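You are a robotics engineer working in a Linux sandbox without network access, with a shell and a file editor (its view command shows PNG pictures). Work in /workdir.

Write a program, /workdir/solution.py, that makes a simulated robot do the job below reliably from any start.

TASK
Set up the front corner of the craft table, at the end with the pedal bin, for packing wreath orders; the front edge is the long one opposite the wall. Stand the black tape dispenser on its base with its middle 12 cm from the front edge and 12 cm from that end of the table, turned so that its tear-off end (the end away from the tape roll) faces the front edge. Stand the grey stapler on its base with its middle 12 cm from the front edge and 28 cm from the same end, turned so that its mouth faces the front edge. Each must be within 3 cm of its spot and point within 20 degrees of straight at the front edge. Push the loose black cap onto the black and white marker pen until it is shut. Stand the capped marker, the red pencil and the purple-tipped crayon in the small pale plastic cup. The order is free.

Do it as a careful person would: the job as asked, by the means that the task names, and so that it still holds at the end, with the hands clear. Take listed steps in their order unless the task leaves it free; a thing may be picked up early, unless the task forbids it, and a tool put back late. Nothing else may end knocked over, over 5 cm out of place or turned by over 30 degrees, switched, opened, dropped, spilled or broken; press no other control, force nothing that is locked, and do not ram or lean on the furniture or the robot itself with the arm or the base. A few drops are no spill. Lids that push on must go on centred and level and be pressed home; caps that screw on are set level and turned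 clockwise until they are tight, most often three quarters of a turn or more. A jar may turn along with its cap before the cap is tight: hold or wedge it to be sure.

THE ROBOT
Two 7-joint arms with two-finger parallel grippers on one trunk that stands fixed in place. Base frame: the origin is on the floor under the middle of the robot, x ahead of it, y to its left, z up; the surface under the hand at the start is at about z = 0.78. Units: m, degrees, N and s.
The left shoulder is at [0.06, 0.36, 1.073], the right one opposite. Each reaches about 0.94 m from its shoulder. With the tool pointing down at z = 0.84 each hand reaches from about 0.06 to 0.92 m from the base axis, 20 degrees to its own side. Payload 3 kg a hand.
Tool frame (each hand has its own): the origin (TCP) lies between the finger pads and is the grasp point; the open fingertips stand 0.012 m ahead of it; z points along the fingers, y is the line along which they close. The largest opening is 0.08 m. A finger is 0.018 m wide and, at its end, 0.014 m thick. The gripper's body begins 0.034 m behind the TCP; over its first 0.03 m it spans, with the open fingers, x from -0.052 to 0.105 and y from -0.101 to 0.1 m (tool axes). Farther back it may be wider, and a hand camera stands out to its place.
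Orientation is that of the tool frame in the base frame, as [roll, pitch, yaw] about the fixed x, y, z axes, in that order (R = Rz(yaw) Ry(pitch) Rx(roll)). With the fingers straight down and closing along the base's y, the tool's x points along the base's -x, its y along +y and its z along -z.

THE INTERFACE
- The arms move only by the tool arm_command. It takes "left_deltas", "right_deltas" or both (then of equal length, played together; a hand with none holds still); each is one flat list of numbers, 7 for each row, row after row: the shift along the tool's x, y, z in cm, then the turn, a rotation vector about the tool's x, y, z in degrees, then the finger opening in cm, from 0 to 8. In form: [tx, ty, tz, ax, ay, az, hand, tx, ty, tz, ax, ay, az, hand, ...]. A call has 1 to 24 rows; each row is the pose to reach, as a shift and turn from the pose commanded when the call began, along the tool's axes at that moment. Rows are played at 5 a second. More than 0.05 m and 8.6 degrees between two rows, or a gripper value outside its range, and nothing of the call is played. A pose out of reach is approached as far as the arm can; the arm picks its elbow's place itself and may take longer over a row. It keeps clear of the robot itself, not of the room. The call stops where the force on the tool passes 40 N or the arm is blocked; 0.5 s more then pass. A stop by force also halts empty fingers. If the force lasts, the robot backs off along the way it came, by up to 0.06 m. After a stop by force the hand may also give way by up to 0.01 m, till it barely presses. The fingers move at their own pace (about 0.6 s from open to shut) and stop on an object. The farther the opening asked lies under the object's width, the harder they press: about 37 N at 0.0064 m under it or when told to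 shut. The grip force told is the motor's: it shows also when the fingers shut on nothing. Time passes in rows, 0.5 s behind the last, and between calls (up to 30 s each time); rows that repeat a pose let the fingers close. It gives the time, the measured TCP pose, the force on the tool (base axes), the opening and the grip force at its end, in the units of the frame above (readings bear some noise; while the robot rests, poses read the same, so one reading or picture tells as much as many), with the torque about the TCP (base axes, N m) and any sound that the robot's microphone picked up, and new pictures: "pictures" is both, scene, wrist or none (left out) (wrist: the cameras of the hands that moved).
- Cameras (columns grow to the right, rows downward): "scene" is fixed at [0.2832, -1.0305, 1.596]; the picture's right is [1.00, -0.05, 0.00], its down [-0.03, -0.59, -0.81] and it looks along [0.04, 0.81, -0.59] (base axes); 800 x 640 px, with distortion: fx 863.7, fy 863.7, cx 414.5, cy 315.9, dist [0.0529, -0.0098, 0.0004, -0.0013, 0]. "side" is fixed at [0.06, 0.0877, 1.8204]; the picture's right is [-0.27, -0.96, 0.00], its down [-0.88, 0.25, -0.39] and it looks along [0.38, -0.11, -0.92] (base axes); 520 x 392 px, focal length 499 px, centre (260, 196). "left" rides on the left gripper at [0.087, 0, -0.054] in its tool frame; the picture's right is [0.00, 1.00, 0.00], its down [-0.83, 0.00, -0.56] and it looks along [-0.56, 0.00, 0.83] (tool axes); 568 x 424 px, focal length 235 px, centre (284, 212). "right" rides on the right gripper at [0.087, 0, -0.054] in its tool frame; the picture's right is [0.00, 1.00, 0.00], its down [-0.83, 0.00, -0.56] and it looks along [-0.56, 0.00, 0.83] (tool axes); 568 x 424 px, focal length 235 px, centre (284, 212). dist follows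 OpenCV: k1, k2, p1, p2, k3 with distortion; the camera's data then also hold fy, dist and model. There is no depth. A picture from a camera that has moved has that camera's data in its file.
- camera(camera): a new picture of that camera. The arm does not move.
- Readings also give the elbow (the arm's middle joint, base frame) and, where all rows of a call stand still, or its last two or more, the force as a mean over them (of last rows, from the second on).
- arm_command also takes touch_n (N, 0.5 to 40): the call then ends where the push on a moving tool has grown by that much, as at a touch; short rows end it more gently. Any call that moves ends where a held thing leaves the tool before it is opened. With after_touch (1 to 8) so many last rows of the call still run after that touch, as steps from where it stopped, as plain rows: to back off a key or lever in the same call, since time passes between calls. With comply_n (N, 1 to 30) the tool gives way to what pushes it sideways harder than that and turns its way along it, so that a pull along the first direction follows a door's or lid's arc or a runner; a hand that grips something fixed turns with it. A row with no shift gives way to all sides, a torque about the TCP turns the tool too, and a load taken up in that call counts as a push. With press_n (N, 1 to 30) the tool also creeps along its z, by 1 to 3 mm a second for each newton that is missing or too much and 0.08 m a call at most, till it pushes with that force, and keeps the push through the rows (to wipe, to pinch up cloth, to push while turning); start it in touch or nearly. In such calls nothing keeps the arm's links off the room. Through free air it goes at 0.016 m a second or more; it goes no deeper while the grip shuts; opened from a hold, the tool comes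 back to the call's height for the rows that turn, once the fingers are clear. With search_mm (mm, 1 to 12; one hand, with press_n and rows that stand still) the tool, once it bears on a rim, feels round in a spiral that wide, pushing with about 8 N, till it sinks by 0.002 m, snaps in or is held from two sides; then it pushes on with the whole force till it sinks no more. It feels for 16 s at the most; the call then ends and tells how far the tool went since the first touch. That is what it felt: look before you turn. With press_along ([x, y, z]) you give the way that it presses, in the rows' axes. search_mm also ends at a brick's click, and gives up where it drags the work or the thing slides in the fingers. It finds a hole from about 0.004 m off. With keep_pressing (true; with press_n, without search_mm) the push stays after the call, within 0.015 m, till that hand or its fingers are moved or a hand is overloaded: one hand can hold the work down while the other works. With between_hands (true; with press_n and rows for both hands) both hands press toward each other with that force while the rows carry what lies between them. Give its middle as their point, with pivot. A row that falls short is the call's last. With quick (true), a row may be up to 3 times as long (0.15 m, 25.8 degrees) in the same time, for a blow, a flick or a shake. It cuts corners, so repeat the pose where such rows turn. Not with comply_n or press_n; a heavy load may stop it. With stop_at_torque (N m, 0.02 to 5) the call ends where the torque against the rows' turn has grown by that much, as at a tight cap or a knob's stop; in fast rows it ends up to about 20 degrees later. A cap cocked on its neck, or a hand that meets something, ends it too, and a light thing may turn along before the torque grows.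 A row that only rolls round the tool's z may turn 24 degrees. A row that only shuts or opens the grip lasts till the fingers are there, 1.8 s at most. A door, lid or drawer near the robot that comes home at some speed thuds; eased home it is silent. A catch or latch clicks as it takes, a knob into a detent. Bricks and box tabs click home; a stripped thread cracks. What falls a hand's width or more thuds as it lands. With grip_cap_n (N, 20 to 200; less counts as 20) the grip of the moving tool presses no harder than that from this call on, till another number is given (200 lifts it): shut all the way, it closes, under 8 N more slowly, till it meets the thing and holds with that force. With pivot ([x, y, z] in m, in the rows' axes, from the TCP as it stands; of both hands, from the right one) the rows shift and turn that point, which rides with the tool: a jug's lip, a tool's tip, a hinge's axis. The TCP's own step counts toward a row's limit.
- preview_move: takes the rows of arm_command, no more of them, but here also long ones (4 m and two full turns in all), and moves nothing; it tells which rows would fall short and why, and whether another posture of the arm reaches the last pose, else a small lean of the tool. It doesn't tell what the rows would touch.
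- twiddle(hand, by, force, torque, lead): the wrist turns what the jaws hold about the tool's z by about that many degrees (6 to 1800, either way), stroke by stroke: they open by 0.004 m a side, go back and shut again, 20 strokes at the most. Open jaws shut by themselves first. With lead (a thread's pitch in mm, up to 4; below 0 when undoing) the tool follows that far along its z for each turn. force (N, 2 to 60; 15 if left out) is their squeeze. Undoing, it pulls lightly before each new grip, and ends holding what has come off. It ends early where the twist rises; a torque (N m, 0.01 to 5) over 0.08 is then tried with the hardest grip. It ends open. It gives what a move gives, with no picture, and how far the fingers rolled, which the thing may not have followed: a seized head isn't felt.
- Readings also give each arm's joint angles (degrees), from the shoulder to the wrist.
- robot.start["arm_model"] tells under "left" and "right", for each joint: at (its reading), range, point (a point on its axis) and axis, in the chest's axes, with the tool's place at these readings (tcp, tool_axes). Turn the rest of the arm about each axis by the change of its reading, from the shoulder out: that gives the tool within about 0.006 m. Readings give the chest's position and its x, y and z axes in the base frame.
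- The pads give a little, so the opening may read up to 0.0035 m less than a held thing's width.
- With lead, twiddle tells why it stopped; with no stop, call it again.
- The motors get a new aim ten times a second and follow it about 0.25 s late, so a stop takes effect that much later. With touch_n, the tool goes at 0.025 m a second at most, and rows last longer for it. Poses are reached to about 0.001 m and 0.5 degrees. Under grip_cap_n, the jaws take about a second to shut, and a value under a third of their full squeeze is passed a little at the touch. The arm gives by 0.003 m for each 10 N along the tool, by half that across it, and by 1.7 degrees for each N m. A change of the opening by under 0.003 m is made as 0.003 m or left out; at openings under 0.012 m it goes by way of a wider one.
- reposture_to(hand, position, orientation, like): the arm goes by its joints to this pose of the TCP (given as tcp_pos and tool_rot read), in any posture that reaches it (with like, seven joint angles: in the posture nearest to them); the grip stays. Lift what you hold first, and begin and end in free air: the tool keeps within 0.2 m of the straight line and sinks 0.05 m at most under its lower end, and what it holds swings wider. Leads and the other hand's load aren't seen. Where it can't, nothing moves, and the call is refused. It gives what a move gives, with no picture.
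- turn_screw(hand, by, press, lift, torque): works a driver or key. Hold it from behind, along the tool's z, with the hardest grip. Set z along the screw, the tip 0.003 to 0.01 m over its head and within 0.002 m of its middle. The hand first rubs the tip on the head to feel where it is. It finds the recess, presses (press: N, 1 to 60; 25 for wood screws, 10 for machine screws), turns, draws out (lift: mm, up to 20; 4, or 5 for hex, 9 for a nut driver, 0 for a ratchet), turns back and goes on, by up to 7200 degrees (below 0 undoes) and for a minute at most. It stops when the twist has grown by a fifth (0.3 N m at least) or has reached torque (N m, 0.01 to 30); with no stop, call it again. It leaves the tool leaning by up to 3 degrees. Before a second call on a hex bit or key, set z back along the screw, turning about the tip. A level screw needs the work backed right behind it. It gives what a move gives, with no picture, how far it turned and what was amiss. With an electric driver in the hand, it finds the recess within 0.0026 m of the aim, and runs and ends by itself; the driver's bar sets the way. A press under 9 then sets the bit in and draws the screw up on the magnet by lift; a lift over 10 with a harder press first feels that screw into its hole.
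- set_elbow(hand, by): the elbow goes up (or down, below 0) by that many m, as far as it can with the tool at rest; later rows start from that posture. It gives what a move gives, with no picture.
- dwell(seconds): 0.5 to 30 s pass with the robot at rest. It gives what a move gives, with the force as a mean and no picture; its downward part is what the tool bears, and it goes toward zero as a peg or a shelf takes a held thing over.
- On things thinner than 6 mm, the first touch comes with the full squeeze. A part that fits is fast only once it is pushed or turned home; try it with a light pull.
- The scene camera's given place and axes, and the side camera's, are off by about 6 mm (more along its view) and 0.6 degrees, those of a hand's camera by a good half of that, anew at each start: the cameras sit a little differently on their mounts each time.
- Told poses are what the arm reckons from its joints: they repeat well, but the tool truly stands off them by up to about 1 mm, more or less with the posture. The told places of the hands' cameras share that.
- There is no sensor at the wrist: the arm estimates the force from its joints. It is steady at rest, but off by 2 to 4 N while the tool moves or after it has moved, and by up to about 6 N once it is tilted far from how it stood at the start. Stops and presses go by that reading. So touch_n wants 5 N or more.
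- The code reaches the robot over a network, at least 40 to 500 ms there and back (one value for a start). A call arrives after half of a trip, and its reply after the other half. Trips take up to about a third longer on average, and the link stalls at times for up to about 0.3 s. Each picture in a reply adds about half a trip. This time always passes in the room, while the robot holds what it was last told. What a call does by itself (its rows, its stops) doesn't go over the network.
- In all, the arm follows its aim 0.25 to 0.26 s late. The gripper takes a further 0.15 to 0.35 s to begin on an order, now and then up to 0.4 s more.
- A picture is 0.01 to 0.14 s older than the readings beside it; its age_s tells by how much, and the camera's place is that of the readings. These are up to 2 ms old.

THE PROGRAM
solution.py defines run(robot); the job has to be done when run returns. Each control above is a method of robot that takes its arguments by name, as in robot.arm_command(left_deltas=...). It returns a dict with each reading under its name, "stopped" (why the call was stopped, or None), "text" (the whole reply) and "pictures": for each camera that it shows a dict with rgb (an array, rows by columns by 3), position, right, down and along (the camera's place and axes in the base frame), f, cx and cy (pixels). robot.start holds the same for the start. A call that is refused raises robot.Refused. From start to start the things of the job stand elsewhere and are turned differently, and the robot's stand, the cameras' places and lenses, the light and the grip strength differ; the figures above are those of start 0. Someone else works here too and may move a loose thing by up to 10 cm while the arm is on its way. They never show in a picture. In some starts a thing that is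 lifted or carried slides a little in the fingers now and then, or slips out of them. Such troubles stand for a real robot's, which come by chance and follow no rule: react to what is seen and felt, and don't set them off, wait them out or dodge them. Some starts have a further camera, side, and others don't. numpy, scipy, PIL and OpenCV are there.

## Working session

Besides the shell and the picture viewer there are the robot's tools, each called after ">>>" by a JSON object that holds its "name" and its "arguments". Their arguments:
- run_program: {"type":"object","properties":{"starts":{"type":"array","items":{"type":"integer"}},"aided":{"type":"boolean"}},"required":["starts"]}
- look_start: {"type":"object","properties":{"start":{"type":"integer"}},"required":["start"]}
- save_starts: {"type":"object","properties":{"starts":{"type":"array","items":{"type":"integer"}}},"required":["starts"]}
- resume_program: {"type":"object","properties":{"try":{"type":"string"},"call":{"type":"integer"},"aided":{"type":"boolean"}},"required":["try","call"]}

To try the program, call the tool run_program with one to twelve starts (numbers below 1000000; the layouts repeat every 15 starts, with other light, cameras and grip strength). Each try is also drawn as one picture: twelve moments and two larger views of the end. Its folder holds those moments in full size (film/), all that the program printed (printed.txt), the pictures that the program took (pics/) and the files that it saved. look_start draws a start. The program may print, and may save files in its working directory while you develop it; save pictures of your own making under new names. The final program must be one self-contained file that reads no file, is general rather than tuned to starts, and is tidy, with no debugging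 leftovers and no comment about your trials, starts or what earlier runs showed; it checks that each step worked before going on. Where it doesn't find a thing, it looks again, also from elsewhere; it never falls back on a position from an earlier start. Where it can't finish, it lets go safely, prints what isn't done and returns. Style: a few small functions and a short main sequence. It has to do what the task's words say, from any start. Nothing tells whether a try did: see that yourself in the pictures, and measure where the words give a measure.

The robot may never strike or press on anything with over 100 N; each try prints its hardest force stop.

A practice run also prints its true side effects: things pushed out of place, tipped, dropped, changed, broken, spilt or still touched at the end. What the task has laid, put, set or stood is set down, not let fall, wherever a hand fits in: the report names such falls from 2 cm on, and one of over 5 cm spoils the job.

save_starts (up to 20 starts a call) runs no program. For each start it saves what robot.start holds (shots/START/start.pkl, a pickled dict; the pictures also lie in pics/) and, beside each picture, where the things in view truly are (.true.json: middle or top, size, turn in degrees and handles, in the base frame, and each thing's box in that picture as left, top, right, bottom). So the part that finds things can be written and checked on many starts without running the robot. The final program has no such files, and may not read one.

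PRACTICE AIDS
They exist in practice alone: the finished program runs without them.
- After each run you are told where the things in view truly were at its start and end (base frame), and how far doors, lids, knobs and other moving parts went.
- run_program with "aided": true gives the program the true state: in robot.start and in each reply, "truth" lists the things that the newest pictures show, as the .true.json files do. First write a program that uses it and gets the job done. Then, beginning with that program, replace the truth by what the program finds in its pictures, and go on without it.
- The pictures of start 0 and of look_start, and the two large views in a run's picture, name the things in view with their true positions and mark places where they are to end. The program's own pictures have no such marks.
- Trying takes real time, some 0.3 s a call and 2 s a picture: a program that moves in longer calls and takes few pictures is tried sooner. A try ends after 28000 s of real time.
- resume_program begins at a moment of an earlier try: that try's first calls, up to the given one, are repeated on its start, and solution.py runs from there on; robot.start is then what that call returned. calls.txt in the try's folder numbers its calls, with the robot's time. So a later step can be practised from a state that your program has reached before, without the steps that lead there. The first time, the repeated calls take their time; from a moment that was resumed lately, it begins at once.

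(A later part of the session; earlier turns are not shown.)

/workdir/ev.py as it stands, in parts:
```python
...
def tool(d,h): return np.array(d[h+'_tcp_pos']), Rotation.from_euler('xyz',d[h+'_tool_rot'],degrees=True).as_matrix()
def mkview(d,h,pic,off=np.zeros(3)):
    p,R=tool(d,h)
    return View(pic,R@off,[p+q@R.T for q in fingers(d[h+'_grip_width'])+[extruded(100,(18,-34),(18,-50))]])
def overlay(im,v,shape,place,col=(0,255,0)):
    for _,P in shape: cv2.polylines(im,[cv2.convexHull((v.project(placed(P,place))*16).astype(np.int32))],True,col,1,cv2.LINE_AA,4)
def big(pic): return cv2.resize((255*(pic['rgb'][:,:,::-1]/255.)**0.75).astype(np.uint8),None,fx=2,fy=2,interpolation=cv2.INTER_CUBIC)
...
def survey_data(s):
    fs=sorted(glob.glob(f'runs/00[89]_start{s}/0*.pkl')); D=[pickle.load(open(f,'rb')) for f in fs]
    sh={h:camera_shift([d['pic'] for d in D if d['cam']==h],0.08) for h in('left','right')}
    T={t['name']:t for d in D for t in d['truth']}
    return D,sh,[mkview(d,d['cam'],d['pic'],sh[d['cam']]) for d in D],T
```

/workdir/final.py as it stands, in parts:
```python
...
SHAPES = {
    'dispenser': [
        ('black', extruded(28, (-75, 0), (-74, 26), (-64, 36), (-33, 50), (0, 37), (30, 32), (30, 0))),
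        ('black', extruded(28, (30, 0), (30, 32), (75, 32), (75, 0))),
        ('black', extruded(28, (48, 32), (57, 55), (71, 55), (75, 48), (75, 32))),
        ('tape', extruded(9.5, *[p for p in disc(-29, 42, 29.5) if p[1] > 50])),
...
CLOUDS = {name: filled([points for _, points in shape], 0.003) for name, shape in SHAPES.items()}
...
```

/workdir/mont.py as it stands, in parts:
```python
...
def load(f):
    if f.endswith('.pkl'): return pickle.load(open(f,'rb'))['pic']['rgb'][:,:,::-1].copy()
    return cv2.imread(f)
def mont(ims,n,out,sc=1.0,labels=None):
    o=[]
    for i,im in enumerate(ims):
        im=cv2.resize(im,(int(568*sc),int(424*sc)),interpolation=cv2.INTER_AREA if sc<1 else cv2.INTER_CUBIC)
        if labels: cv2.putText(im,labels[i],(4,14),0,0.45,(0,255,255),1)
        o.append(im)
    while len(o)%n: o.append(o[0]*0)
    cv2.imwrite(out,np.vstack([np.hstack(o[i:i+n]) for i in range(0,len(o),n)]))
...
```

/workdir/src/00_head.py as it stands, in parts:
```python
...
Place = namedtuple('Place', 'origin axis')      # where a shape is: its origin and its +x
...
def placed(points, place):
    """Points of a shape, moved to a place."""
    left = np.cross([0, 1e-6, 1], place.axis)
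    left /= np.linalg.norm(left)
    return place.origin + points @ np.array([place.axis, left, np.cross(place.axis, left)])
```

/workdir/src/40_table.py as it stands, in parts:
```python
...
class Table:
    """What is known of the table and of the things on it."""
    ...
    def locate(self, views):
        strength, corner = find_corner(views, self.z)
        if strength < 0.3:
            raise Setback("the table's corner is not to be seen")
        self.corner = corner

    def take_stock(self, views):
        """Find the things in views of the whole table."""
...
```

```bash
cd /workdir; cat src/60_steps.py src/90_main.py; cat dev.py build.sh
```

```text
# ---------------------------------------------------------------- looking round

def look_at(hands, target, yaws, tilt, distance):
    """A view of a target from one of some sides. Gives the view and the side."""
    options = [Option(0, hand, [view_pose(target, yaw, tilt, distance)]) for hand, yaw in product(hands, yaws)]
    option = approach(options, 0.08)
    return option.hand.look(), option.poses[0][3]


def look_from_side(table, hands, name):
    """From the side it shows best which end of a thing is its front."""
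    place = table.places[name]
    yaws = azimuth(place.axis) + np.array([70, 90, 110, 250, 270, 290])
    view, _ = look_at(hands, place.origin + 0.03 * UP, yaws, -50, 0.25)
    if not table.find(name, [view]):
        raise Setback(f'the {name} is not where it was')
    place = table.places[name]
    table.places[name] = max((view.refine(SHAPES[name], Place(place.origin, way * place.axis)) for way in (1, -1)),
                             key=lambda entry: entry[0])[1]


def look_into_cup(table, hands, pens):
    """Find these pens in the cup, from as many sides as it takes; forget those that are not there."""
    views, yaws, missing = [], list(range(0, 360, 30)), pens
    while yaws and (missing or len(views) < 2):
        view, side = look_at(hands, table.places['cup'].origin + 0.08 * UP, yaws, -34, 0.26)
        views.append(view)
        yaws = [yaw for yaw in yaws if abs(wrap(yaw - side)) > 70]
        if not table.find('cup', [view]):
            raise Setback('the cup is not where it was')
        if len(views) > 1:
            missing = [name for name in missing if not table.find_in_cup(name, views)]
    for name in missing:
        table.places.pop(name, None)


def overview(table, hands, round_number):
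    """Views of the table's front part from three places for each hand; each round takes other places."""
    views, wander = [], 0.04 * level(130 * round_number) * bool(round_number)
    for hand in hands:
        shots = []
        for x, y in ((0.425, 0.28), (0.565, 0.24), (0.705, 0.2)):
            approach([Option(0, hand, [view_pose(np.array([x, y * hand.side, table.z]) + wander, 180, -14, 0.39)])], 0.08)
            shots.append((hand.picture(), hand.frame()))
        if not hand.camera_shift.any():
            hand.camera_shift = camera_shift([picture for picture, _ in shots], hand.read('grip_width'))
        views += [hand.view(*shot) for shot in shots]
    return views


def feel_table(table, hand):
    """The table's height, by a light touch on a bare spot."""
    poses = [np.array([*place.origin[:2], table.z + 0.05, 180, 0]) for place in table.free_places('cup', [0])]
    hover = approach([Option(0, hand, [pose, shifted(pose, -0.037 * UP)]) for pose in poses], 0.03).poses[0]
    hand.feel(shifted(hover, -0.08 * UP))
    height = hand.pose()[2] - FINGERTIPS
    hand.move(hover)
    return height


def survey(table, hands, round_number):
    """Find the table's corner and height, the first time, and all the things."""
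    views = overview(table, hands, round_number)
    if table.corner is None:
        table.locate(views)
        table.take_stock(views)
        table.z = min(feel_table(table, hand) for hand in hands)
        table.locate(views)
    table.take_stock(views)
    if table.pens_in_cup():
        look_into_cup(table, hands, table.pens_in_cup())
        table.take_stock(views)


# ---------------------------------------------------------------- taking and setting down

HOVER = 0.08
# How things are gripped: the TCP's height over the table, the opening, the pitches, and the holds as
# (place along the thing, turn of the tool against it), the preferred ones first.
Grip = namedtuple('Grip', 'height opening pitches holds')
GRIPS = {
    'dispenser': Grip(0.047, 0.08, (0, -15, 15), [(-0.012, 0), (-0.012, 180)]),
    'stapler': Grip(0.036, 0.07, (0, -15, 15), [(0, 0), (0, 180)]),
    'marker': Grip(0.014, 0.04, (0, 10, 20), [(-0.01, 0), (-0.01, 180)]),
    'cap': Grip(0.038, 0.04, (0,), [(0, turn) for turn in range(0, 360, 30)]),
    'capped marker': Grip(0.014, 0.04, (-10, 0, 10), [(0.045, 0), (0.022, 0), (-0.035, 180)]),
    'crayon': Grip(0, 0.03, (-10, 0, 10), [(-0.034, 180), (0.03, 0)]),
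    'pencil': Grip(0, 0.03, (-10, 0, 10), [(-0.052, 180), (0.052, 0), (-0.025, 180), (0.025, 0)]),
}


def grasp_options(table, hands, name, holds=None, goal=None):
    """Ways to take a thing; with a goal, only those that can also set it down there."""
    grip = GRIPS[name]

    def poses(place, station, turn, pitch):
        heading = 0 if name in UPRIGHT else azimuth(place.axis)
        tips = FINGERTIPS * np.cos(np.radians(pitch)) + 0.009 * abs(np.sin(np.radians(pitch)))
        pose = np.array([*(place.origin + station * level(heading))[:2], table.z + max(grip.height, tips), heading + turn, pitch])
        return [shifted(pose, HOVER * UP), pose]
    return [Option(0.5 * order + 0.3 * rank * (name in PENS), hand, poses(table.places[name], *hold, pitch),
                   poses(goal, *hold, pitch) if goal else ())
            for hand, (rank, hold), (order, pitch) in product(hands, enumerate(holds or grip.holds), enumerate(grip.pitches))]


def fetch(table, hands, name, **wishes):
    """Take a thing with the hand that suits best. Gives that hand."""
    def look(view):
        if not table.find(name, [view]):
            raise Setback(f'the {name} is not where it was')
    opening = GRIPS[name].opening
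    _, hand, (hover, pose), _ = home_in(lambda: grasp_options(table, hands, name, **wishes), opening, [name], look)
    hand.move(hover, shifted(pose, 0.04 * UP))
    if hand.feel(pose, 8) > 0.004 or abs(hand.grip(0) + 0.001 - WIDTH[name]) > 0.2 * WIDTH[name]:
        hand.grip(opening)
        hand.move(hover)
        raise Setback(f'the fingers missed the {name}')
    hand.take(name, table.places[name])
    return hand


def pose_holding(hand, point, axis, target, direction, yaw):
    """The pose with this yaw that brings a point and an axis of the tool frame to a target and a direction."""
    pitch = np.arctan2(direction[2], direction @ level(yaw)) + np.arctan2(axis[2], axis[0])
    return pose_with(point, target, yaw, wrap(np.degrees(pitch)))


def set_down(table, hand, goals):
    """Set the held thing down on the table at the best of some (cost, place)."""
    name, held, points = hand.load
    options, aims = [], {}
    for (cost, goal), turn in product(goals, range(0, 360, 30 if name in UPRIGHT else 180)):
        pose = pose_holding(hand, *held, *goal, turn + (0 if name in UPRIGHT else azimuth(goal.axis)))
        excess = max(0, abs(pose[4]) - 60)
        pose = pose_with(held.origin, goal.origin, pose[3], pose[4].clip(-60, 60))
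        pose[2] = table.z - (points @ tool_axes(pose)[2]).min()
        if excess < 40:
            options.append(Option(cost + excess / 10, hand, [shifted(pose, 0.018 * UP), pose, shifted(pose, HOVER * UP)]))
            aims[id(options[-1])] = goal
    option = approach(options, GRIPS[name].opening)
    hand.feel(shifted(option.poses[1], -0.008 * UP))
    hand.grip(GRIPS[name].opening)
    table.places[name] = aims[id(option)]
    hand.move(option.poses[2])
    table.find(name, [hand.look()])


def put_aside(table, hand):
    """Set the held thing down where both hands reach it."""
    places = table.free_places(hand.load.name, (90, 270, 0, 180))
    set_down(table, hand, [(15 * np.linalg.norm(place.origin[:2] - [0.5, 0]) - place.axis[1], place) for place in places])


def bring_in_reach(table, hands, name, takers, **wishes):
    """If none of the takers can take a thing as it lies, let any hand move it."""
    if name not in table.places:
        raise Setback(f'the {name} is not to be seen')
    if not ranked(grasp_options(table, takers, name, **wishes), GRIPS[name].opening, [name]):
        put_aside(table, fetch(table, hands, name))


# ---------------------------------------------------------------- the jobs

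def stand_on_spot(table, hands, name):
    goal = table.goal(name)
    if not table.clears(placed(CLOUDS[name], goal), 0.004, [name]):
        raise Setback(f'the spot for the {name} is taken')
    bring_in_reach(table, hands, name, hands, goal=goal)
    look_from_side(table, hands, name)
    set_down(table, fetch(table, hands, name, goal=goal), [(0, goal)])
    look_from_side(table, hands, name)
    if not table.is_done(name):
        raise Setback(f'the {name} is off its spot')


def meeting_poses(holder, pusher, point, gaps):
    """The holder's pose with the nib at a point, and the pusher's with the cap's mouth at some gaps before it."""
    way = np.array([0, -1, 1]) / np.sqrt(2)
    marker, cap = holder.load.place, pusher.load.place
    return (pose_holding(holder, marker.origin + ENDS['marker'][1] * marker.axis, marker.axis, point, way, 270),
            [pose_holding(pusher, cap.origin + ENDS['cap'][1] * cap.axis, cap.axis, point + gap * way, -way, 270) for gap in gaps])


def shut_marker(table, hands):
    """The left hand holds the marker and the right one pushes the cap on; it then carries both."""
    holder, pusher = hands
    nib_to_camera = GRIPS['marker'].holds[:1]
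    bring_in_reach(table, hands, 'cap', [pusher])
    bring_in_reach(table, hands, 'marker', [holder], holds=nib_to_camera)
    fetch(table, [holder], 'marker', holds=nib_to_camera)
    marker = holder.load.place
    points = [np.array([x, y, table.z + height]) for x, y, height in
              product(table.spot(0.2, 0)[0] + np.array([0, 0.05, -0.05]), (0, 0.06, -0.06), (0.14, 0.17, 0.2, 0.28))]
    poses = [pose_holding(holder, marker.origin + ENDS['marker'][1] * marker.axis, marker.axis, point, level(270) + UP, 270) for point in points]
    option = approach([Option(10 * pose[2], holder, [shifted(pose, [0, 0.14, 0]), pose]) for pose in poses], 0.04)
    point = points[next(k for k, pose in enumerate(poses) if pose is option.poses[1])]
    fetch(table, [pusher], 'cap')
    hold, (far, near, home) = meeting_poses(holder, pusher, point, (0.05, 0.008, -0.031))
    approach([Option(0, pusher, [far, home])], 0.04)
    holder.move(hold)
    pusher.move(near)
    pusher.feel(home)
    for _ in range(3):
        if 'snap' not in pusher.readings['text']:
            pusher.play(np.array([pusher.pose()] * 10), press_n=26, search_mm=5)
        if 'snap' in pusher.readings['text']:
            break
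        pusher.grip(0.03)
    else:
        raise Setback('the cap does not snap on')
    table.shut = True
    tcp, axes = pusher.frame()
    cap = pusher.load.place
    holder.grip(0.04)
    pusher.take('capped marker', Place(tcp + axes @ (cap.origin + 0.053 * cap.axis), -axes @ cap.axis))
    holder.move(shifted(holder.pose(), -0.06 * holder.frame()[1][:, 2]))


def cup_options(table, hand, name, held):
    """Ways to stand a held pen in the cup, each through the widest gap that its slant allows."""
    cup, radius = table.places['cup'].origin, WIDTH[name] / 2
    foot, top = sorted((held.origin + end * held.axis for end in ENDS[name]), key=np.linalg.norm)[::-1]
    spots = cup + np.array([[0, 0, 0], *(size * level(turn) for size in (0.008, 0.014, 0.017) for turn in range(0, 360, 15))])
    options = []
    for yaw, lean in product(range(0, 360, 15), (-15, -8, 0, 8, 15)):
        slant = UP + np.tan(np.radians(lean)) * level(yaw)
        lines = spots[:, None] + 0.03 * UP + (np.arange(0.003, 0.13, 0.0057)[:, None] - 0.03) * slant
        off = np.linalg.norm((lines - cup)[..., :2], axis=2)
        gaps = [CUP_FLOOR[1] + 0.003 - off[:, 0], CUP_RIM[1] - off[:, 10]]
        for other in table.pens_in_cup():
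            core = table.places[other].origin + np.linspace(*ENDS[other], 40)[:, None] * table.places[other].axis
            gaps.append(np.linalg.norm(lines[:, :, None] - core, axis=3).min((1, 2)) - WIDTH[other] / 2)
        room = np.min(gaps, 0) - radius
        pose = pose_holding(hand, foot, top - foot, lines[room.argmax(), 0], slant, yaw)
        over, back = shifted(pose, 0.085 * slant), -tool_axes(pose)[:, 2]
        if room.max() > -0.001 and abs(pose[4]) < 95:
            cost = -400 * min(room.max(), 0.006) + 6 * slant[1] * (name == 'capped marker')
            options.append(Option(cost, hand, [shifted(over, 0.14 * back * [1, 1, 0]), over, pose, shifted(pose, 0.06 * back)]))
    return options


def lower_into_cup(table, hand):
    name, held, _ = hand.load

    def look(view):
        if not table.find('cup', [view]):
            raise Setback('the cup is not where it was')
    _, _, (start, over, pose, away), _ = home_in(lambda: cup_options(table, hand, name, held), WIDTH[name] + 0.008, [], look)
    hand.move(start, over, (3 * over + pose) / 4)
    if hand.feel(pose + (pose - over) / 8) > 0.022:
        hand.move(over, start)
        raise Setback(f'the {name} does not reach the bottom of the cup')
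    tcp, axes = hand.frame()
    hand.grip(WIDTH[name] + 0.01)
    table.places[name] = Place(tcp + axes @ held.origin, axes @ held.axis)
    hand.move(away)


def stand_in_cup(table, hands, name):
    if 'cup' not in table.places:
        raise Setback('the cup is not to be seen')
    if name == 'capped marker' and not table.shut:
        shut_marker(table, hands)
    else:
        station, turn = GRIPS[name].holds[0]
        held = Place(np.array([-abs(station), 0, 0.009]), level(turn))
        takers = [hand for hand in hands if ranked(cup_options(table, hand, name, held), WIDTH[name] + 0.008)][:1]
        bring_in_reach(table, hands, name, takers)
        fetch(table, takers, name)
    lower_into_cup(table, next(hand for hand in hands if hand.load))
    look_into_cup(table, hands, table.pens_in_cup())
    if not table.is_done(name):
        raise Setback(f'the {name} is not to be seen in the cup')


JOBS = {'dispenser': stand_on_spot, 'stapler': stand_on_spot,
        'capped marker': stand_in_cup, 'crayon': stand_in_cup, 'pencil': stand_in_cup}


def let_go(table, robot, hands):
    """Set down whatever is still held, and take the hands out of the way."""
    for hand in hands[::-1]:
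        try:
            if hand.load:
                put_aside(table, hand)
            hand.park()
        except (Setback, robot.Refused) as trouble:
            print(f'While clearing the {hand.name} hand: {trouble}')


def run(robot):
    table, readings = Table(), dict(robot.start)
    hands = left, right = [Hand(robot, name, readings, table) for name in ('left', 'right')]
    left.other, right.other = right, left
    failures = dict.fromkeys([None, *JOBS], 0)
    for round_number in range(14):
        name = None
        try:
            survey(table, hands, round_number)
            to_do = [name for name in JOBS if not table.is_done(name) and failures[name] < 5]
            if not to_do:
                break
            for name in sorted(to_do, key=lambda name: failures[name] // 2):
                JOBS[name](table, hands, name)
        except (Setback, robot.Refused) as trouble:
            print(f'Setback: {trouble}')
            failures[name] += 1
            let_go(table, robot, hands)
    let_go(table, robot, hands)
    not_done = [name for name in JOBS if not table.is_done(name)]
    print('Not done: ' + ', '.join(not_done) if not_done else 'All is in its place.')


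# ======== dev logging (not part of the final program)
import pickle, time, traceback, os
TN = {'tape dispenser': 'dispenser', 'stapler': 'stapler', 'marker pen': 'marker', 'marker pen cap': 'cap', 'pencil': 'pencil', 'crayon': 'crayon', 'glue stick cup': 'cup'}
DEV = dict(n=0, calls=0, truth={}, table=None, hands=[], depth=0)
LOG = open('log.txt', 'w')
np.set_printoptions(precision=3, suppress=True, linewidth=200)
def log(*a):
    print(f"[{DEV['calls']}]", '  ' * DEV['depth'], *a, file=LOG, flush=True)
class Spy:
    def __init__(s, r): s.r = r; s.start = r.start; s.Refused = r.Refused; s.last = r.start
    def __getattr__(s, k):
        def call(**kw):
            DEV['calls'] += 1
            out = getattr(s.r, k)(**kw)
            if k == 'preview_move':
                if 'every row' not in out['text']: log('PREVIEW', out['text'][:160].replace('\n', ' '))
            elif k == 'camera':
                h = kw['camera']; DEV['n'] += 1
                tag = [f.name for f in traceback.extract_stack() if f.name in STEPS][-1:]
                d = {a: b for a, b in s.last.items() if a not in ('pictures', 'arm_model', 'text')}
                hand = [x for x in DEV['hands'] if x.name == h][0]
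                d.update(pic=out['pictures'][h], cam=h, truth=out.get('truth'), shift=hand.camera_shift, load=hand.load and (hand.load.name, tuple(hand.load.place), hand.load.points),
                         places={a: tuple(b) for a, b in hand.table.places.items()}, z=hand.table.z, call=DEV['calls'])
                pickle.dump(d, open(f"{DEV['n']:03d}_{tag[0]}.pkl", 'wb'))
                for t in out.get('truth') or []:
                    n = TN.get(t['name'])
                    if n:
                        old = DEV['truth'].get(n)
                        if old is None or np.linalg.norm(np.array(old['centre']) - t['centre']) > 0.003: log('  truth', n, t['centre'], t['yaw'], t['tilt'], 'pic', DEV['n'])
                        DEV['truth'][n] = t
            else:
                s.last = out
                if k != 'arm_command': log(k, kw.get('hand'))
                if out.get('heard'): log('HEARD', out['heard'])
                if out['stopped'] and 'as much as was asked' not in out['stopped']: log('STOP', out['stopped'][:200])
            return out
        return call
STEPS = 'survey overview feel_table look_from_side look_into_cup fetch set_down put_aside stand_on_spot shut_marker lower_into_cup stand_in_cup let_go check_load'.split()
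def traced(f):
    def g(*a, **kw):
        log('>', f.__name__, *[x if isinstance(x, str) else x.name for x in a if isinstance(x, (str, Hand))]); DEV['depth'] += 1
        try: return f(*a, **kw)
        except Setback as e:
            if not hasattr(e, 'seen'): e.seen = 1; log('SETBACK', e)
            raise
        finally: DEV['depth'] -= 1
    g.__name__ = f.__name__
    return g
for _n in STEPS:
    if _n in globals(): globals()[_n] = traced(globals()[_n])
JOBS = {k: globals()[f.__name__] for k, f in JOBS.items()}
def after(cls, name, say):
    f = getattr(cls, name) if cls else globals()[name]
    def g(*a, **kw):
        out = f(*a, **kw); say(out, *a); return out
    if cls: setattr(cls, name, g)
    else: globals()[name] = g
def _err(t, name):
    tr = DEV['truth'].get(name.split()[-1]); p = t.places.get(name)
    if not tr or not p: return p and (p.origin, p.axis)
    c = p.origin + (0.03 * UP if name == 'cup' else 0)
    return 'err mm', ((c - tr['centre']) * 1000).round(1).tolist(), 'az', round(azimuth(p.axis)), 'tilt', round(np.degrees(np.arccos(abs(p.axis[2])))), 'true', tr['yaw'], tr['tilt']
after(Table, 'find', lambda ok, t, name, views: len(views) == 1 and log('find', name, ok, round(views[0].match(SHAPES[name], t.places[name]), 2), *_err(t, name)))
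after(Table, 'find_in_cup', lambda ok, t, name, views: log('in cup', name, ok, ok and [round(v.match(over_rim(name, t.places['cup'], t.places[name]), t.places[name]), 2) for v in views], *(_err(t, name) or [])))
after(Table, 'take_stock', lambda _, t, views: log('stock', round(t.z, 4), t.corner.origin, {n: p.origin[:2].round(3).tolist() for n, p in t.places.items()}))
after(Hand, '__init__', lambda _, h, *a: DEV['hands'].append(h))
after(Hand, 'feel', lambda left, h, *a: log('feel', h.name, 'left mm', round(left * 1000, 1), 'F', h.read('force')))
after(Hand, 'grip', lambda w, h, o: log('grip', h.name, o, w))
after(None, 'approach', lambda o, *a: a[1] != 0.08 and log('approach', o.hand.name, o.poses[0], 'j', o.hand.read('joint angles').round().astype(int)))
after(None, 'camera_shift', lambda o, *a: log('camera', o * 1000))
_run = run
def run(robot):
    t0 = time.process_time(); spy = Spy(robot)
    try: _run(spy)
    except Exception: log(traceback.format_exc()); raise
    print('cpu', round(time.process_time() - t0), 'calls', DEV['calls'])
#!/bin/bash
cd /workdir; cat src/*.py > final.py
if [ "$1" = final ]; then cp final.py solution.py; else cat final.py dev.py $1 > solution.py; fi
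python3 -m py_compile solution.py && wc -l final.py
```

```bash
cd /workdir; cut -c1-230 runs/010_start0/log.txt | head -130
```

```text
[0]  > survey
[0]    > overview
[5]        truth marker [0.491, -0.06, 0.789] 0.0 90 pic 1
[5]        truth cup [0.578, 0.0, 0.81] 92.0 0 pic 1
[5]        truth pencil [0.3, 0.03, 0.784] -90.0 0 pic 1
[5]        truth crayon [0.438, 0.185, 0.784] -142.0 0 pic 1
[5]        truth dispenser [0.43, 0.05, 0.816] -120.0 0 pic 1
[5]        truth stapler [0.342, 0.365, 0.796] -90.0 0 pic 1
[5]        truth cap [0.49, -0.26, 0.802] -90.0 0 pic 1
[11]      camera [-0.4 -0.2  1.7]
[22]      camera [-2.5  0.9  3.2]
[22]    stock 0.78 [ 0.249 -0.378  0.78 ] {'dispenser': [0.429, 0.049], 'stapler': [0.339, 0.365], 'cup': [0.576, -0.001], 'pencil': [0.301, 0.029], 'crayon': [0.436, 0.185], 'marker': [0.488, -0.062], 'cap': [0.49, -0.26]}
[22]    > feel_table left
[26]      approach left [  0.509   0.422   0.83  180.      0.   ] j [ -2  12  -6 146   3  22 -10]
[27]      feel left left mm 42.5 F [-2.7 -0.2  0.3]
[28]    > feel_table right
[32]      approach right [  0.429  -0.178   0.83  180.      0.   ] j [  9   8  16 154  -7  19  31]
[33]      feel right left mm 42.5 F [-0.3  2.  -0.2]
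[34]    stock 0.78 [ 0.249 -0.378  0.78 ] {'dispenser': [0.429, 0.049], 'stapler': [0.339, 0.366], 'cup': [0.576, -0.001], 'pencil': [0.301, 0.029], 'crayon': [0.436, 0.185], 'marker': [0.488, -0.062], 'cap': [0.49, -0.261]}
[34]  > stand_on_spot dispenser
[34]    > look_from_side dispenser
[37]      find dispenser True 0.82 err mm [0.6, 1.3, -36.0] az 60 tilt 90 true -120.0 0
[37]    > fetch dispenser
[42]      find dispenser True 0.81 err mm [0.1, -0.4, -36.0] az 60 tilt 90 true -120.0 0
[44]      feel left left mm 0.3 F [-2.9  1.5  0.7]
[45]      grip left 0 0.0579
[45]    > set_down left
[48]      feel left left mm 8.6 F [-2.2  1.  -4.1]
[49]      grip left 0.08 0.0799
[51]        truth dispenser [0.37, -0.258, 0.816] 0.0 0 pic 9
[51]      find dispenser True 0.83 err mm [-1.2, -0.4, -36.0] az -180 tilt 90 true 0.0 0
[51]    > look_from_side dispenser
[54]      find dispenser True 0.82 err mm [-0.5, 0.8, -36.0] az -179 tilt 90 true 0.0 0
[54]  > stand_on_spot stapler
[54]    > look_from_side stapler
[57]      find stapler True 0.68 err mm [0.3, -0.5, -16.0] az 89 tilt 90 true -90.0 0
[57]    > fetch stapler
[63]      approach right [  0.342   0.365   0.896 269.257   0.   ] j [ 46  63  43  58 -39  72  -6]
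[64]      find stapler True 0.64 err mm [0.0, 0.5, -16.0] az 90 tilt 90 true -90.0 0
[66]      feel right left mm 0.3 F [ 2.  -0.4  0.9]
[67]      grip right 0 0.035
[67]    > set_down right
[69]      approach right [ 0.369 -0.098  0.834  0.     0.1  ] j [-42  30  72 150 -59  34 -99]
[70]      feel right left mm 8.2 F [ 0.2 -1.1 -2.3]
[71]      grip right 0.07 0.07
[73]        truth stapler [0.37, -0.098, 0.796] 0.0 0 pic 13
[73]      find stapler True 0.68 err mm [2.0, 1.5, -16.0] az -179 tilt 90 true 0.0 0
[73]    > look_from_side stapler
[76]      find stapler True 0.65 err mm [1.0, 7.7, -16.0] az -175 tilt 90 true 0.0 0
[76]  > stand_in_cup capped marker
[76]    > shut_marker
[76]      > fetch marker
[76]        SETBACK no hand has room and reach for it
[76]  > let_go
[80]    reposture_to right
[80]  > survey
[80]    > overview
[100]    stock 0.78 [ 0.249 -0.378  0.78 ] {'cup': [0.575, -0.001], 'pencil': [0.298, 0.026], 'crayon': [0.436, 0.185], 'marker': [0.489, -0.062], 'cap': [0.489, -0.26], 'dispenser': [0.37, -0.258], 'stapler': [0.37, -0.096]}
[100]  > stand_in_cup capped marker
[100]    > shut_marker
[100]      > fetch marker
[100]        SETBACK no hand has room and reach for it
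[100]  > let_go
[102]  > survey
[102]    > overview
[122]    stock 0.78 [ 0.249 -0.378  0.78 ] {'cup': [0.576, -0.001], 'pencil': [0.298, 0.027], 'crayon': [0.436, 0.185], 'marker': [0.488, -0.062], 'cap': [0.489, -0.261], 'dispenser': [0.369, -0.257], 'stapler': [0.368, -0.1]}
[122]  > stand_in_cup crayon
[122]    > fetch crayon
[126]      approach left [  0.463   0.206   0.874  38.568 -10.   ] j [   0    4   19  147   12   35 -133]
[127]      find crayon True 0.82 err mm [-0.7, -1.4, 0.0] az -142 tilt 90 true -142.0 0
[129]      feel left left mm 0.3 F [-1.4 -0.6  0.8]
[130]      grip left 0 0.0066
[130]    > lower_into_cup left
[132]      approach left [ 0.479 -0.027  0.948 15.    65.1  ] j [ 49  14   7 130 -90  61 -40]
[133]        truth crayon [0.481, -0.027, 0.913] -165.0 75 pic 28
[133]      find cup True 0.76 err mm [2.3, -0.5, 0.0] az 0 tilt 0 true 92.0 0
[135]      feel left left mm 11.1 F [-2.   0.9 -0.1]
[136]      grip left 0.018000000000000002 0.0176
[137]    > look_into_cup
[140]        truth crayon [0.585, 0.001, 0.822] -165.0 54 pic 29
[140]      find cup True 0.74 err mm [0.3, -0.5, 0.0] az 0 tilt 0 true 92.0 0
[143]      find cup True 0.84 err mm [-0.5, 0.2, 0.0] az 0 tilt 0 true 92.0 0
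[143]      in cup crayon True [0.48, 0.61] err mm [1.7, 5.9, 0.3] az -2 tilt 31 true -165.0 54
[143]  > stand_in_cup pencil
[143]    > fetch pencil
[145]      approach left [ 0.297  0.079  0.872 90.358  0.   ] j [ 31  -7  20 162   6  24 -44]
[146]      find pencil True 0.81 err mm [0.1, -4.0, -0.3] az -90 tilt 90 true -90.0 0
[148]      feel left left mm 0.6 F [-1.7  1.2  0.9]
[149]      grip left 0 0.0059
[149]    > lower_into_cup left
[151]      approach left [ 0.449 -0.082  1.006 30.    90.   ] j [ 50  30  23 112 -89 105 -39]
[152]        truth pencil [0.457, -0.077, 0.958] 28.0 90 pic 32
[152]      find cup False 0.36 err mm [-0.5, 0.2, 0.0] az 0 tilt 0 true 92.0 0
[152]      SETBACK the cup is not where it was
[152]  > let_go
[152]    > put_aside left
[152]      > set_down left
[155]        approach left [  0.457   0.072   0.81  180.      0.   ] j [ 22  20  13 138 -12  23  44]
[156]        feel left left mm 8.3 F [-1.6  0.6  1. ]
[157]        grip left 0.03 0.0299
[159]          truth pencil [0.506, 0.072, 0.784] 0.0 0 pic 33
[159]        find pencil True 0.83 err mm [3.0, -0.4, -0.3] az 0 tilt 90 true 0.0 0
[161]  > survey
[161]    > overview
[181]    stock 0.78 [ 0.249 -0.378  0.78 ] {'cup': [0.576, -0.001], 'marker': [0.488, -0.062], 'cap': [0.491, -0.26], 'dispenser': [0.37, -0.257], 'stapler': [0.371, -0.096], 'crayon': [0.585, 0.006], 'pencil': [0.504, 0.072]}
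[181]    > look_into_cup
[184]      find cup True 0.78 err mm [0.0, 0.4, 0.0] az 0 tilt 0 true 92.0 0
[187]      find cup False 0.6 err mm [0.0, 0.4, 0.0] az 0 tilt 0 true 92.0 0
[187]      SETBACK the cup is not where it was
[187]  > let_go
[189]  > survey
[189]    > overview
[209]    stock 0.78 [ 0.249 -0.378  0.78 ] {'cup': [0.576, -0.001], 'marker': [0.489, -0.062], 'cap': [0.49, -0.26], 'dispenser': [0.37, -0.258], 'stapler': [0.37, -0.095], 'crayon': [0.585, 0.006], 'pencil': [0.504, 0.072]}
[209]    > look_into_cup
[212]      find cup True 0.78 err mm [0.3, 0.6, 0.0] az 0 tilt 0 true 92.0 0
[215]      find cup True 0.63 err mm [-0.2, 1.4, 0.0] az 0 tilt 0 true 92.0 0
[215]      in cup crayon True [0.64, 0.55] err mm [5.2, 6.9, 2.3] az -5 tilt 26 true -165.0 54
[215]    stock 0.78 [ 0.249 -0.378  0.78 ] {'cup': [0.576, -0.001], 'marker': [0.489, -0.062], 'cap': [0.49, -0.26], 'dispenser': [0.37, -0.258], 'stapler': [0.37, -0.095], 'crayon': [0.588, 0.006], 'pencil': [0.504, 0.072]}
[215]  > stand_in_cup pencil
[215]    > fetch pencil
[219]      approach left [  0.452   0.072   0.874 180.179 -10.   ] j [  8   9  27 144 -27  21  59]
[220]      find pencil True 0.82 err mm [4.2, 0.0, -0.3] az 0 tilt 90 true 0.0 0
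[222]      feel left left mm 0.4 F [-1.7  0.8  1.4]
[223]      grip left 0 0.0055
[223]    > lower_into_cup left
[225]      approach left [  0.578   0.108   1.006 270.     71.6  ] j [-39  18  52 127  75  58  46]
[226]        truth pencil [0.578, 0.105, 0.957] 92.0 82 pic 51
[226]      find cup False 0.41 err mm [-2.2, -0.9, 0.0] az 0 tilt 0 true 92.0 0
[226]      SETBACK the cup is not where it was
[226]  > let_go
```

```bash
cd /workdir; cut -c1-200 runs/010_start0/log.txt | grep -n -B6 -A3 STOP | head -40; cat ev.py; cat mont.py; ls runs/010_start0/*.pkl | head -60 | xargs -n1 basename | tr '\n' ' '
```

```text
182-[329]      find cup False 0.46 err mm [-2.2, -0.9, 0.0] az 0 tilt 0 true 92.0 0
183-[329]      SETBACK the cup is not where it was
184-[329]  > let_go
185-[329]    > put_aside left
186-[329]      > set_down left
187-[331]        approach left [  0.457   0.072   0.812 180.    -10.1  ] j [ -5  24  35 139 -57  22  81]
188:[332]        STOP stopped in row 8 (left hand): the force on the tool passed its limit at 40 N (the readings are from after the stop); the commanded pose is now the measured one
189-[332]        feel left left mm 8.4 F [-1.3  0.6  1.1]
190-[333]        grip left 0.03 0.0299
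191-[335]          truth pencil [0.504, 0.072, 0.784] 0.0 0 pic 79
import numpy as np, cv2, pickle, json, glob, sys, time, collections
from scipy.spatial.transform import Rotation
for f in sorted(glob.glob('src/[0-8]*.py')): exec(open(f).read())
from stats import NAMES, tplace
def tool(d,h): return np.array(d[h+'_tcp_pos']), Rotation.from_euler('xyz',d[h+'_tool_rot'],degrees=True).as_matrix()
def mkview(d,h,pic,off=np.zeros(3)):
    p,R=tool(d,h)
    return View(pic,R@off,[p+q@R.T for q in fingers(d[h+'_grip_width'])+[extruded(100,(18,-34),(18,-50))]])
def overlay(im,v,shape,place,col=(0,255,0)):
    for _,P in shape: cv2.polylines(im,[cv2.convexHull((v.project(placed(P,place))*16).astype(np.int32))],True,col,1,cv2.LINE_AA,4)
def big(pic): return cv2.resize((255*(pic['rgb'][:,:,::-1]/255.)**0.75).astype(np.uint8),None,fx=2,fy=2,interpolation=cv2.INTER_CUBIC)
np.set_printoptions(precision=3,suppress=True,linewidth=200)

def survey_data(s):
    fs=sorted(glob.glob(f'runs/00[89]_start{s}/0*.pkl')); D=[pickle.load(open(f,'rb')) for f in fs]
    sh={h:camera_shift([d['pic'] for d in D if d['cam']==h],0.08) for h in('left','right')}
    T={t['name']:t for d in D for t in d['truth']}
    return D,sh,[mkview(d,d['cam'],d['pic'],sh[d['cam']]) for d in D],T
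import sys,pickle,cv2,numpy as np,os
def load(f):
    if f.endswith('.pkl'): return pickle.load(open(f,'rb'))['pic']['rgb'][:,:,::-1].copy()
    return cv2.imread(f)
def mont(ims,n,out,sc=1.0,labels=None):
    o=[]
    for i,im in enumerate(ims):
        im=cv2.resize(im,(int(568*sc),int(424*sc)),interpolation=cv2.INTER_AREA if sc<1 else cv2.INTER_CUBIC)
        if labels: cv2.putText(im,labels[i],(4,14),0,0.45,(0,255,255),1)
        o.append(im)
    while len(o)%n: o.append(o[0]*0)
    cv2.imwrite(out,np.vstack([np.hstack(o[i:i+n]) for i in range(0,len(o),n)]))
if __name__=='__main__':
    fs=sys.argv[3:]
    mont([(255*(load(f)/255.)**0.8).astype(np.uint8) for f in fs],int(sys.argv[1]),'v/a.png',float(sys.argv[2]),[os.path.basename(f) for f in fs])
001_overview.pkl 002_overview.pkl 003_overview.pkl 004_overview.pkl 005_overview.pkl 006_overview.pkl 007_look_from_side.pkl 008_fetch.pkl 009_set_down.pkl 010_look_from_side.pkl 011_look_from_side.pkl 012_fetch.pkl 013_set_down.pkl 014_look_from_side.pkl 015_overview.pkl 016_overview.pkl 017_overview.pkl 018_overview.pkl 019_overview.pkl 020_overview.pkl 021_overview.pkl 022_overview.pkl 023_overview.pkl 024_overview.pkl 025_overview.pkl 026_overview.pkl 027_fetch.pkl 028_lower_into_cup.pkl 029_look_into_cup.pkl 030_look_into_cup.pkl 031_fetch.pkl 032_lower_into_cup.pkl 033_set_down.pkl 034_overview.pkl 035_overview.pkl 036_overview.pkl 037_overview.pkl 038_overview.pkl 039_overview.pkl 040_look_into_cup.pkl 041_look_into_cup.pkl 042_overview.pkl 043_overview.pkl 044_overview.pkl 045_overview.pkl 046_overview.pkl 047_overview.pkl 048_look_into_cup.pkl 049_look_into_cup.pkl 050_fetch.pkl 051_lower_into_cup.pkl 052_set_down.pkl 053_overview.pkl 054_overview.pkl 055_overview.pkl 056_overview.pkl 057_overview.pkl 058_overview.pkl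 059_look_into_cup.pkl 060_look_into_cup.pkl 
```

```bash
cd /workdir; cat > show.py <<'E'
# python3 show.py ncols scale files... : pictures with the believed places drawn
import sys
from ev import *
from mont import mont
def draw(f):
    d=pickle.load(open(f,'rb')); v=mkview(d,d['cam'],d['pic'],d['shift']); im=big(d['pic'])
    for n,p in d['places'].items():
        if (placed(CLOUDS[n],Place(*p))-v.origin).dot(v.axes[2]).min()>0.02: overlay(im,v,SHAPES[n],Place(*p))
    if d['load']:
        p,R=tool(d,d['cam']); n,(o,a),_=d['load']; overlay(im,v,SHAPES[n],Place(p+R@o,R@a),(255,0,255))
    return im
if __name__=='__main__':
    fs=sys.argv[3:]; mont([draw(f) for f in fs],int(sys.argv[1]),'v/a.png',float(sys.argv[2]),['/'.join(f.split('/')[-2:]) for f in fs])
E
python3 show.py 3 1.0 runs/010_start0/{014,028,032,051,040,041}_*.pkl; cut -c1-200 runs/010_start0/log.txt | sed -n 170,182p; grep -E "^ *33[0-3]" runs/010_start0/calls.txt | cut -c1-400
```

```text
[318]      find cup True 0.64 err mm [0.5, 1.2, 0.0] az 0 tilt 0 true 92.0 0
[318]      in cup crayon True [0.63, 0.55] err mm [5.7, 8.3, 2.4] az -7 tilt 26 true -165.0 54
[318]    stock 0.78 [ 0.249 -0.378  0.78 ] {'cup': [0.576, -0.001], 'marker': [0.489, -0.062], 'cap': [0.49, -0.26], 'dispenser': [0.369, -0.257], 'stapler': [0.368, -0.1], 'crayon': [0.588, 0.007], '
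[318]  > stand_in_cup pencil
[318]    > fetch pencil
[322]      approach left [  0.452   0.073   0.874 180.179 -10.   ] j [-17  14  50 143 -41  24  69]
[323]      find pencil True 0.82 err mm [4.8, -0.7, -0.3] az 0 tilt 90 true 0.0 0
[325]      feel left left mm 0.9 F [-1.8  1.3  2.1]
[326]      grip left 0 0.0059
[326]    > lower_into_cup left
[328]      approach left [  0.64    0.053   1.003 225.     64.9  ] j [-22  60  57  74  14  90  69]
[329]        truth pencil [0.643, 0.055, 0.954] 44.0 75 pic 78
[329]      find cup False 0.46 err mm [-2.2, -0.9, 0.0] az 0 tilt 0 true 92.0 0
330 604.5 s preview_move
331 608.5 s arm_command
332 610.8 s arm_command
333 612.2 s arm_command
```

View /workdir/v/a.png

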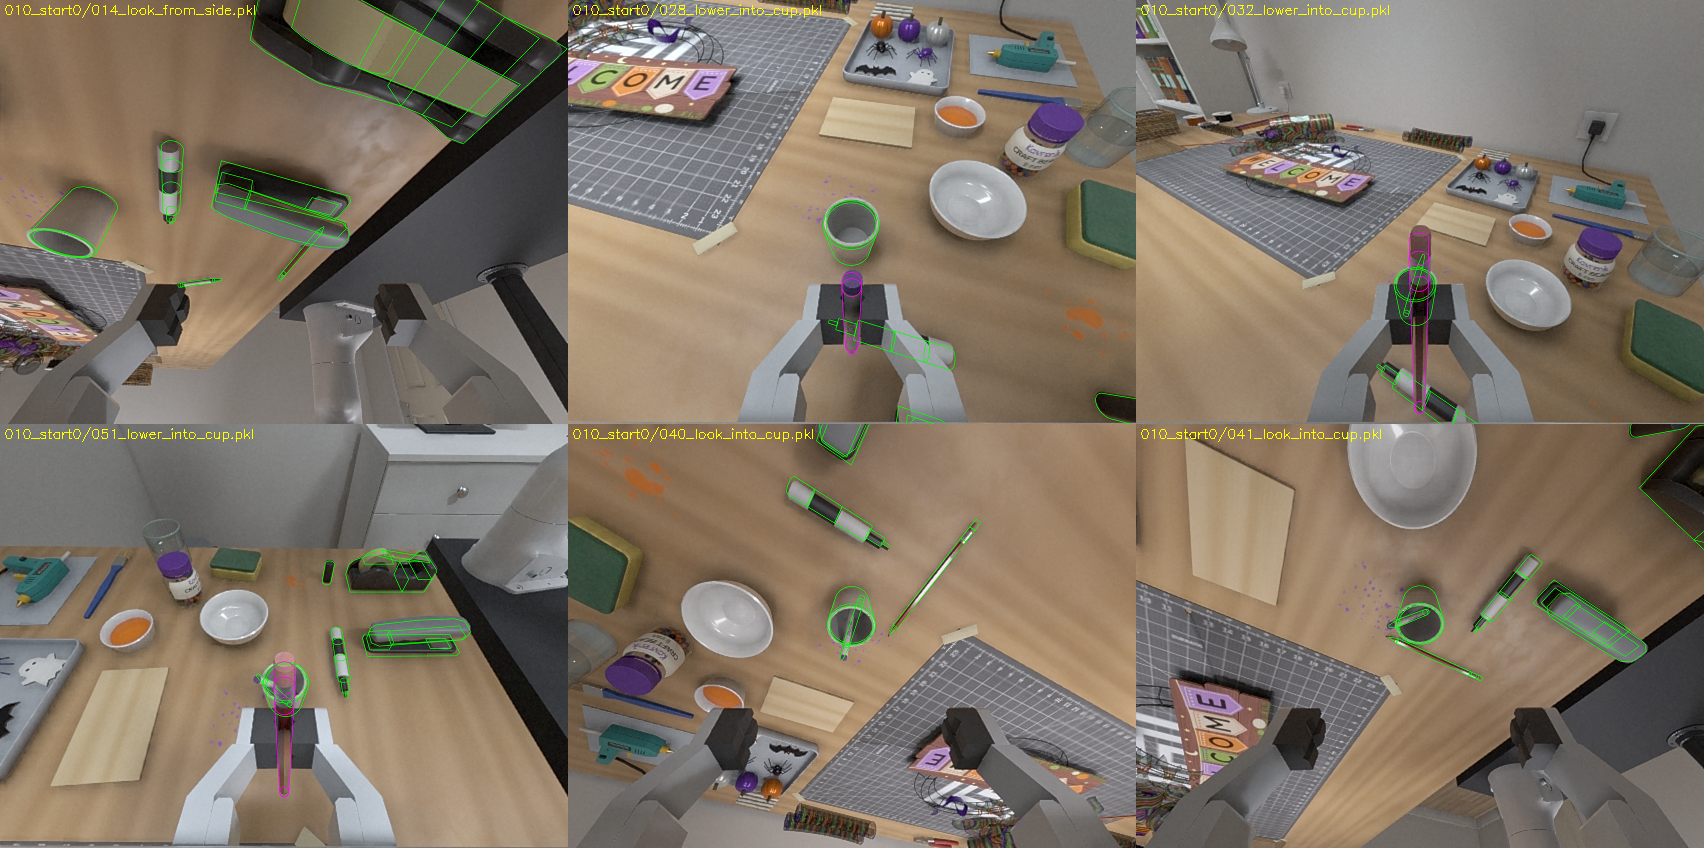

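```bash
cd /workdir; cat stats.py | head -30; cat > prep.py <<'E'
# cache of surveyed tables for offline planning
from ev import *
import types
out={}
for s in range(15):
    D,sh,V,T=survey_data(s)
    t=Table(); t.locate(V); t.take_stock(V)
    out[s]=dict(corner=tuple(t.corner),places={n:tuple(p) for n,p in t.places.items()},clutter=t.clutter)
    print(s,len(t.places),t.corner.origin,flush=True)
pickle.dump(out,open('tables.pkl','wb'))
E
time python3 prep.py
```

```text
import numpy as np, cv2, pickle, json, glob
exec(open('src/10_shapes.py').read())
NAMES={'tape dispenser':'dispenser','stapler':'stapler','marker pen':'marker','marker pen cap':'cap','pencil':'pencil','crayon':'crayon','glue stick cup':'cup'}
def tplace(t,n):
    c=np.array(t['centre'],float); a=np.radians(t['yaw']); u=np.array([np.cos(a),np.sin(a),0])
    if n in('dispenser','stapler'): return np.array([c[0],c[1],.78]),-u
    if n=='cup': return np.array([c[0],c[1],.78]),np.array([0,0,1.])
    if n=='cap': return c,np.array([0,0,-1.])
    if n=='marker': return c,np.array([-u[1],u[0],0])
    return c,u
def frame(ax):
    l=np.cross([0,1e-6,1],ax); l/=np.linalg.norm(l); return np.c_[ax,l,np.cross(ax,l)]
def proj(p,P):
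    d=P-p['position']; z=d@p['along']
    return np.stack([p['cx']+p['f']*(d@p['right'])/z,p['cy']+p['f']*(d@p['down'])/z],-1)-.5
def feats(rgb):
    lg=np.log(cv2.GaussianBlur(rgb.astype(np.float32),(0,0),0.7)+6)
    l=lg.mean(2); w=lg[...,0]-lg[...,2]; g=lg[...,1]-(lg[...,0]+lg[...,2])/2
    m=(w>0.4)&(abs(g-0.03)<0.1)&(l>3.6)
    w0,g0=np.median(w[m]),np.median(g[m])
    m=((abs(w-w0)<0.2)&(abs(g-g0)<0.06)).astype(np.float32)
    l0=(cv2.GaussianBlur(l*m,(0,0),20)+1e-3*np.median(l[m>0]))/(cv2.GaussianBlur(m,(0,0),20)+1e-3)
    return np.dstack([l-l0,w-w0,g-g0]),(np.median(l[m>0]),w0,g0)
if __name__=='__main__':
    import collections
    S=collections.defaultdict(list); W=[]
    items=[]
    for s in sorted(glob.glob('shots/*')):
        st=pickle.load(open(s+'/start.pkl','rb'))
        for c in('left','right'): items.append((st['pictures'][c],json.load(open(f'{s}/pics/000_{c}.true.json'))['things']))
0 7 [ 0.249 -0.378  0.78 ]
1 7 [ 0.252 -0.276  0.78 ]
2 7 [ 0.303 -0.378  0.78 ]
3 7 [ 0.3   -0.327  0.78 ]
4 7 [ 0.201 -0.282  0.78 ]
5 7 [ 0.198 -0.279  0.78 ]
6 7 [ 0.249 -0.426  0.78 ]
7 7 [ 0.3   -0.333  0.78 ]
8 7 [ 0.249 -0.279  0.78 ]
9 7 [ 0.3   -0.477  0.78 ]
10 7 [ 0.3   -0.477  0.78 ]
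11 7 [ 0.297 -0.48   0.78 ]
12 7 [ 0.45  -0.429  0.78 ]
13 7 [ 0.3   -0.279  0.78 ]
14 7 [ 0.249 -0.279  0.78 ]
real	5m52.904s
user	5m47.529s
sys	0m3.148s
```

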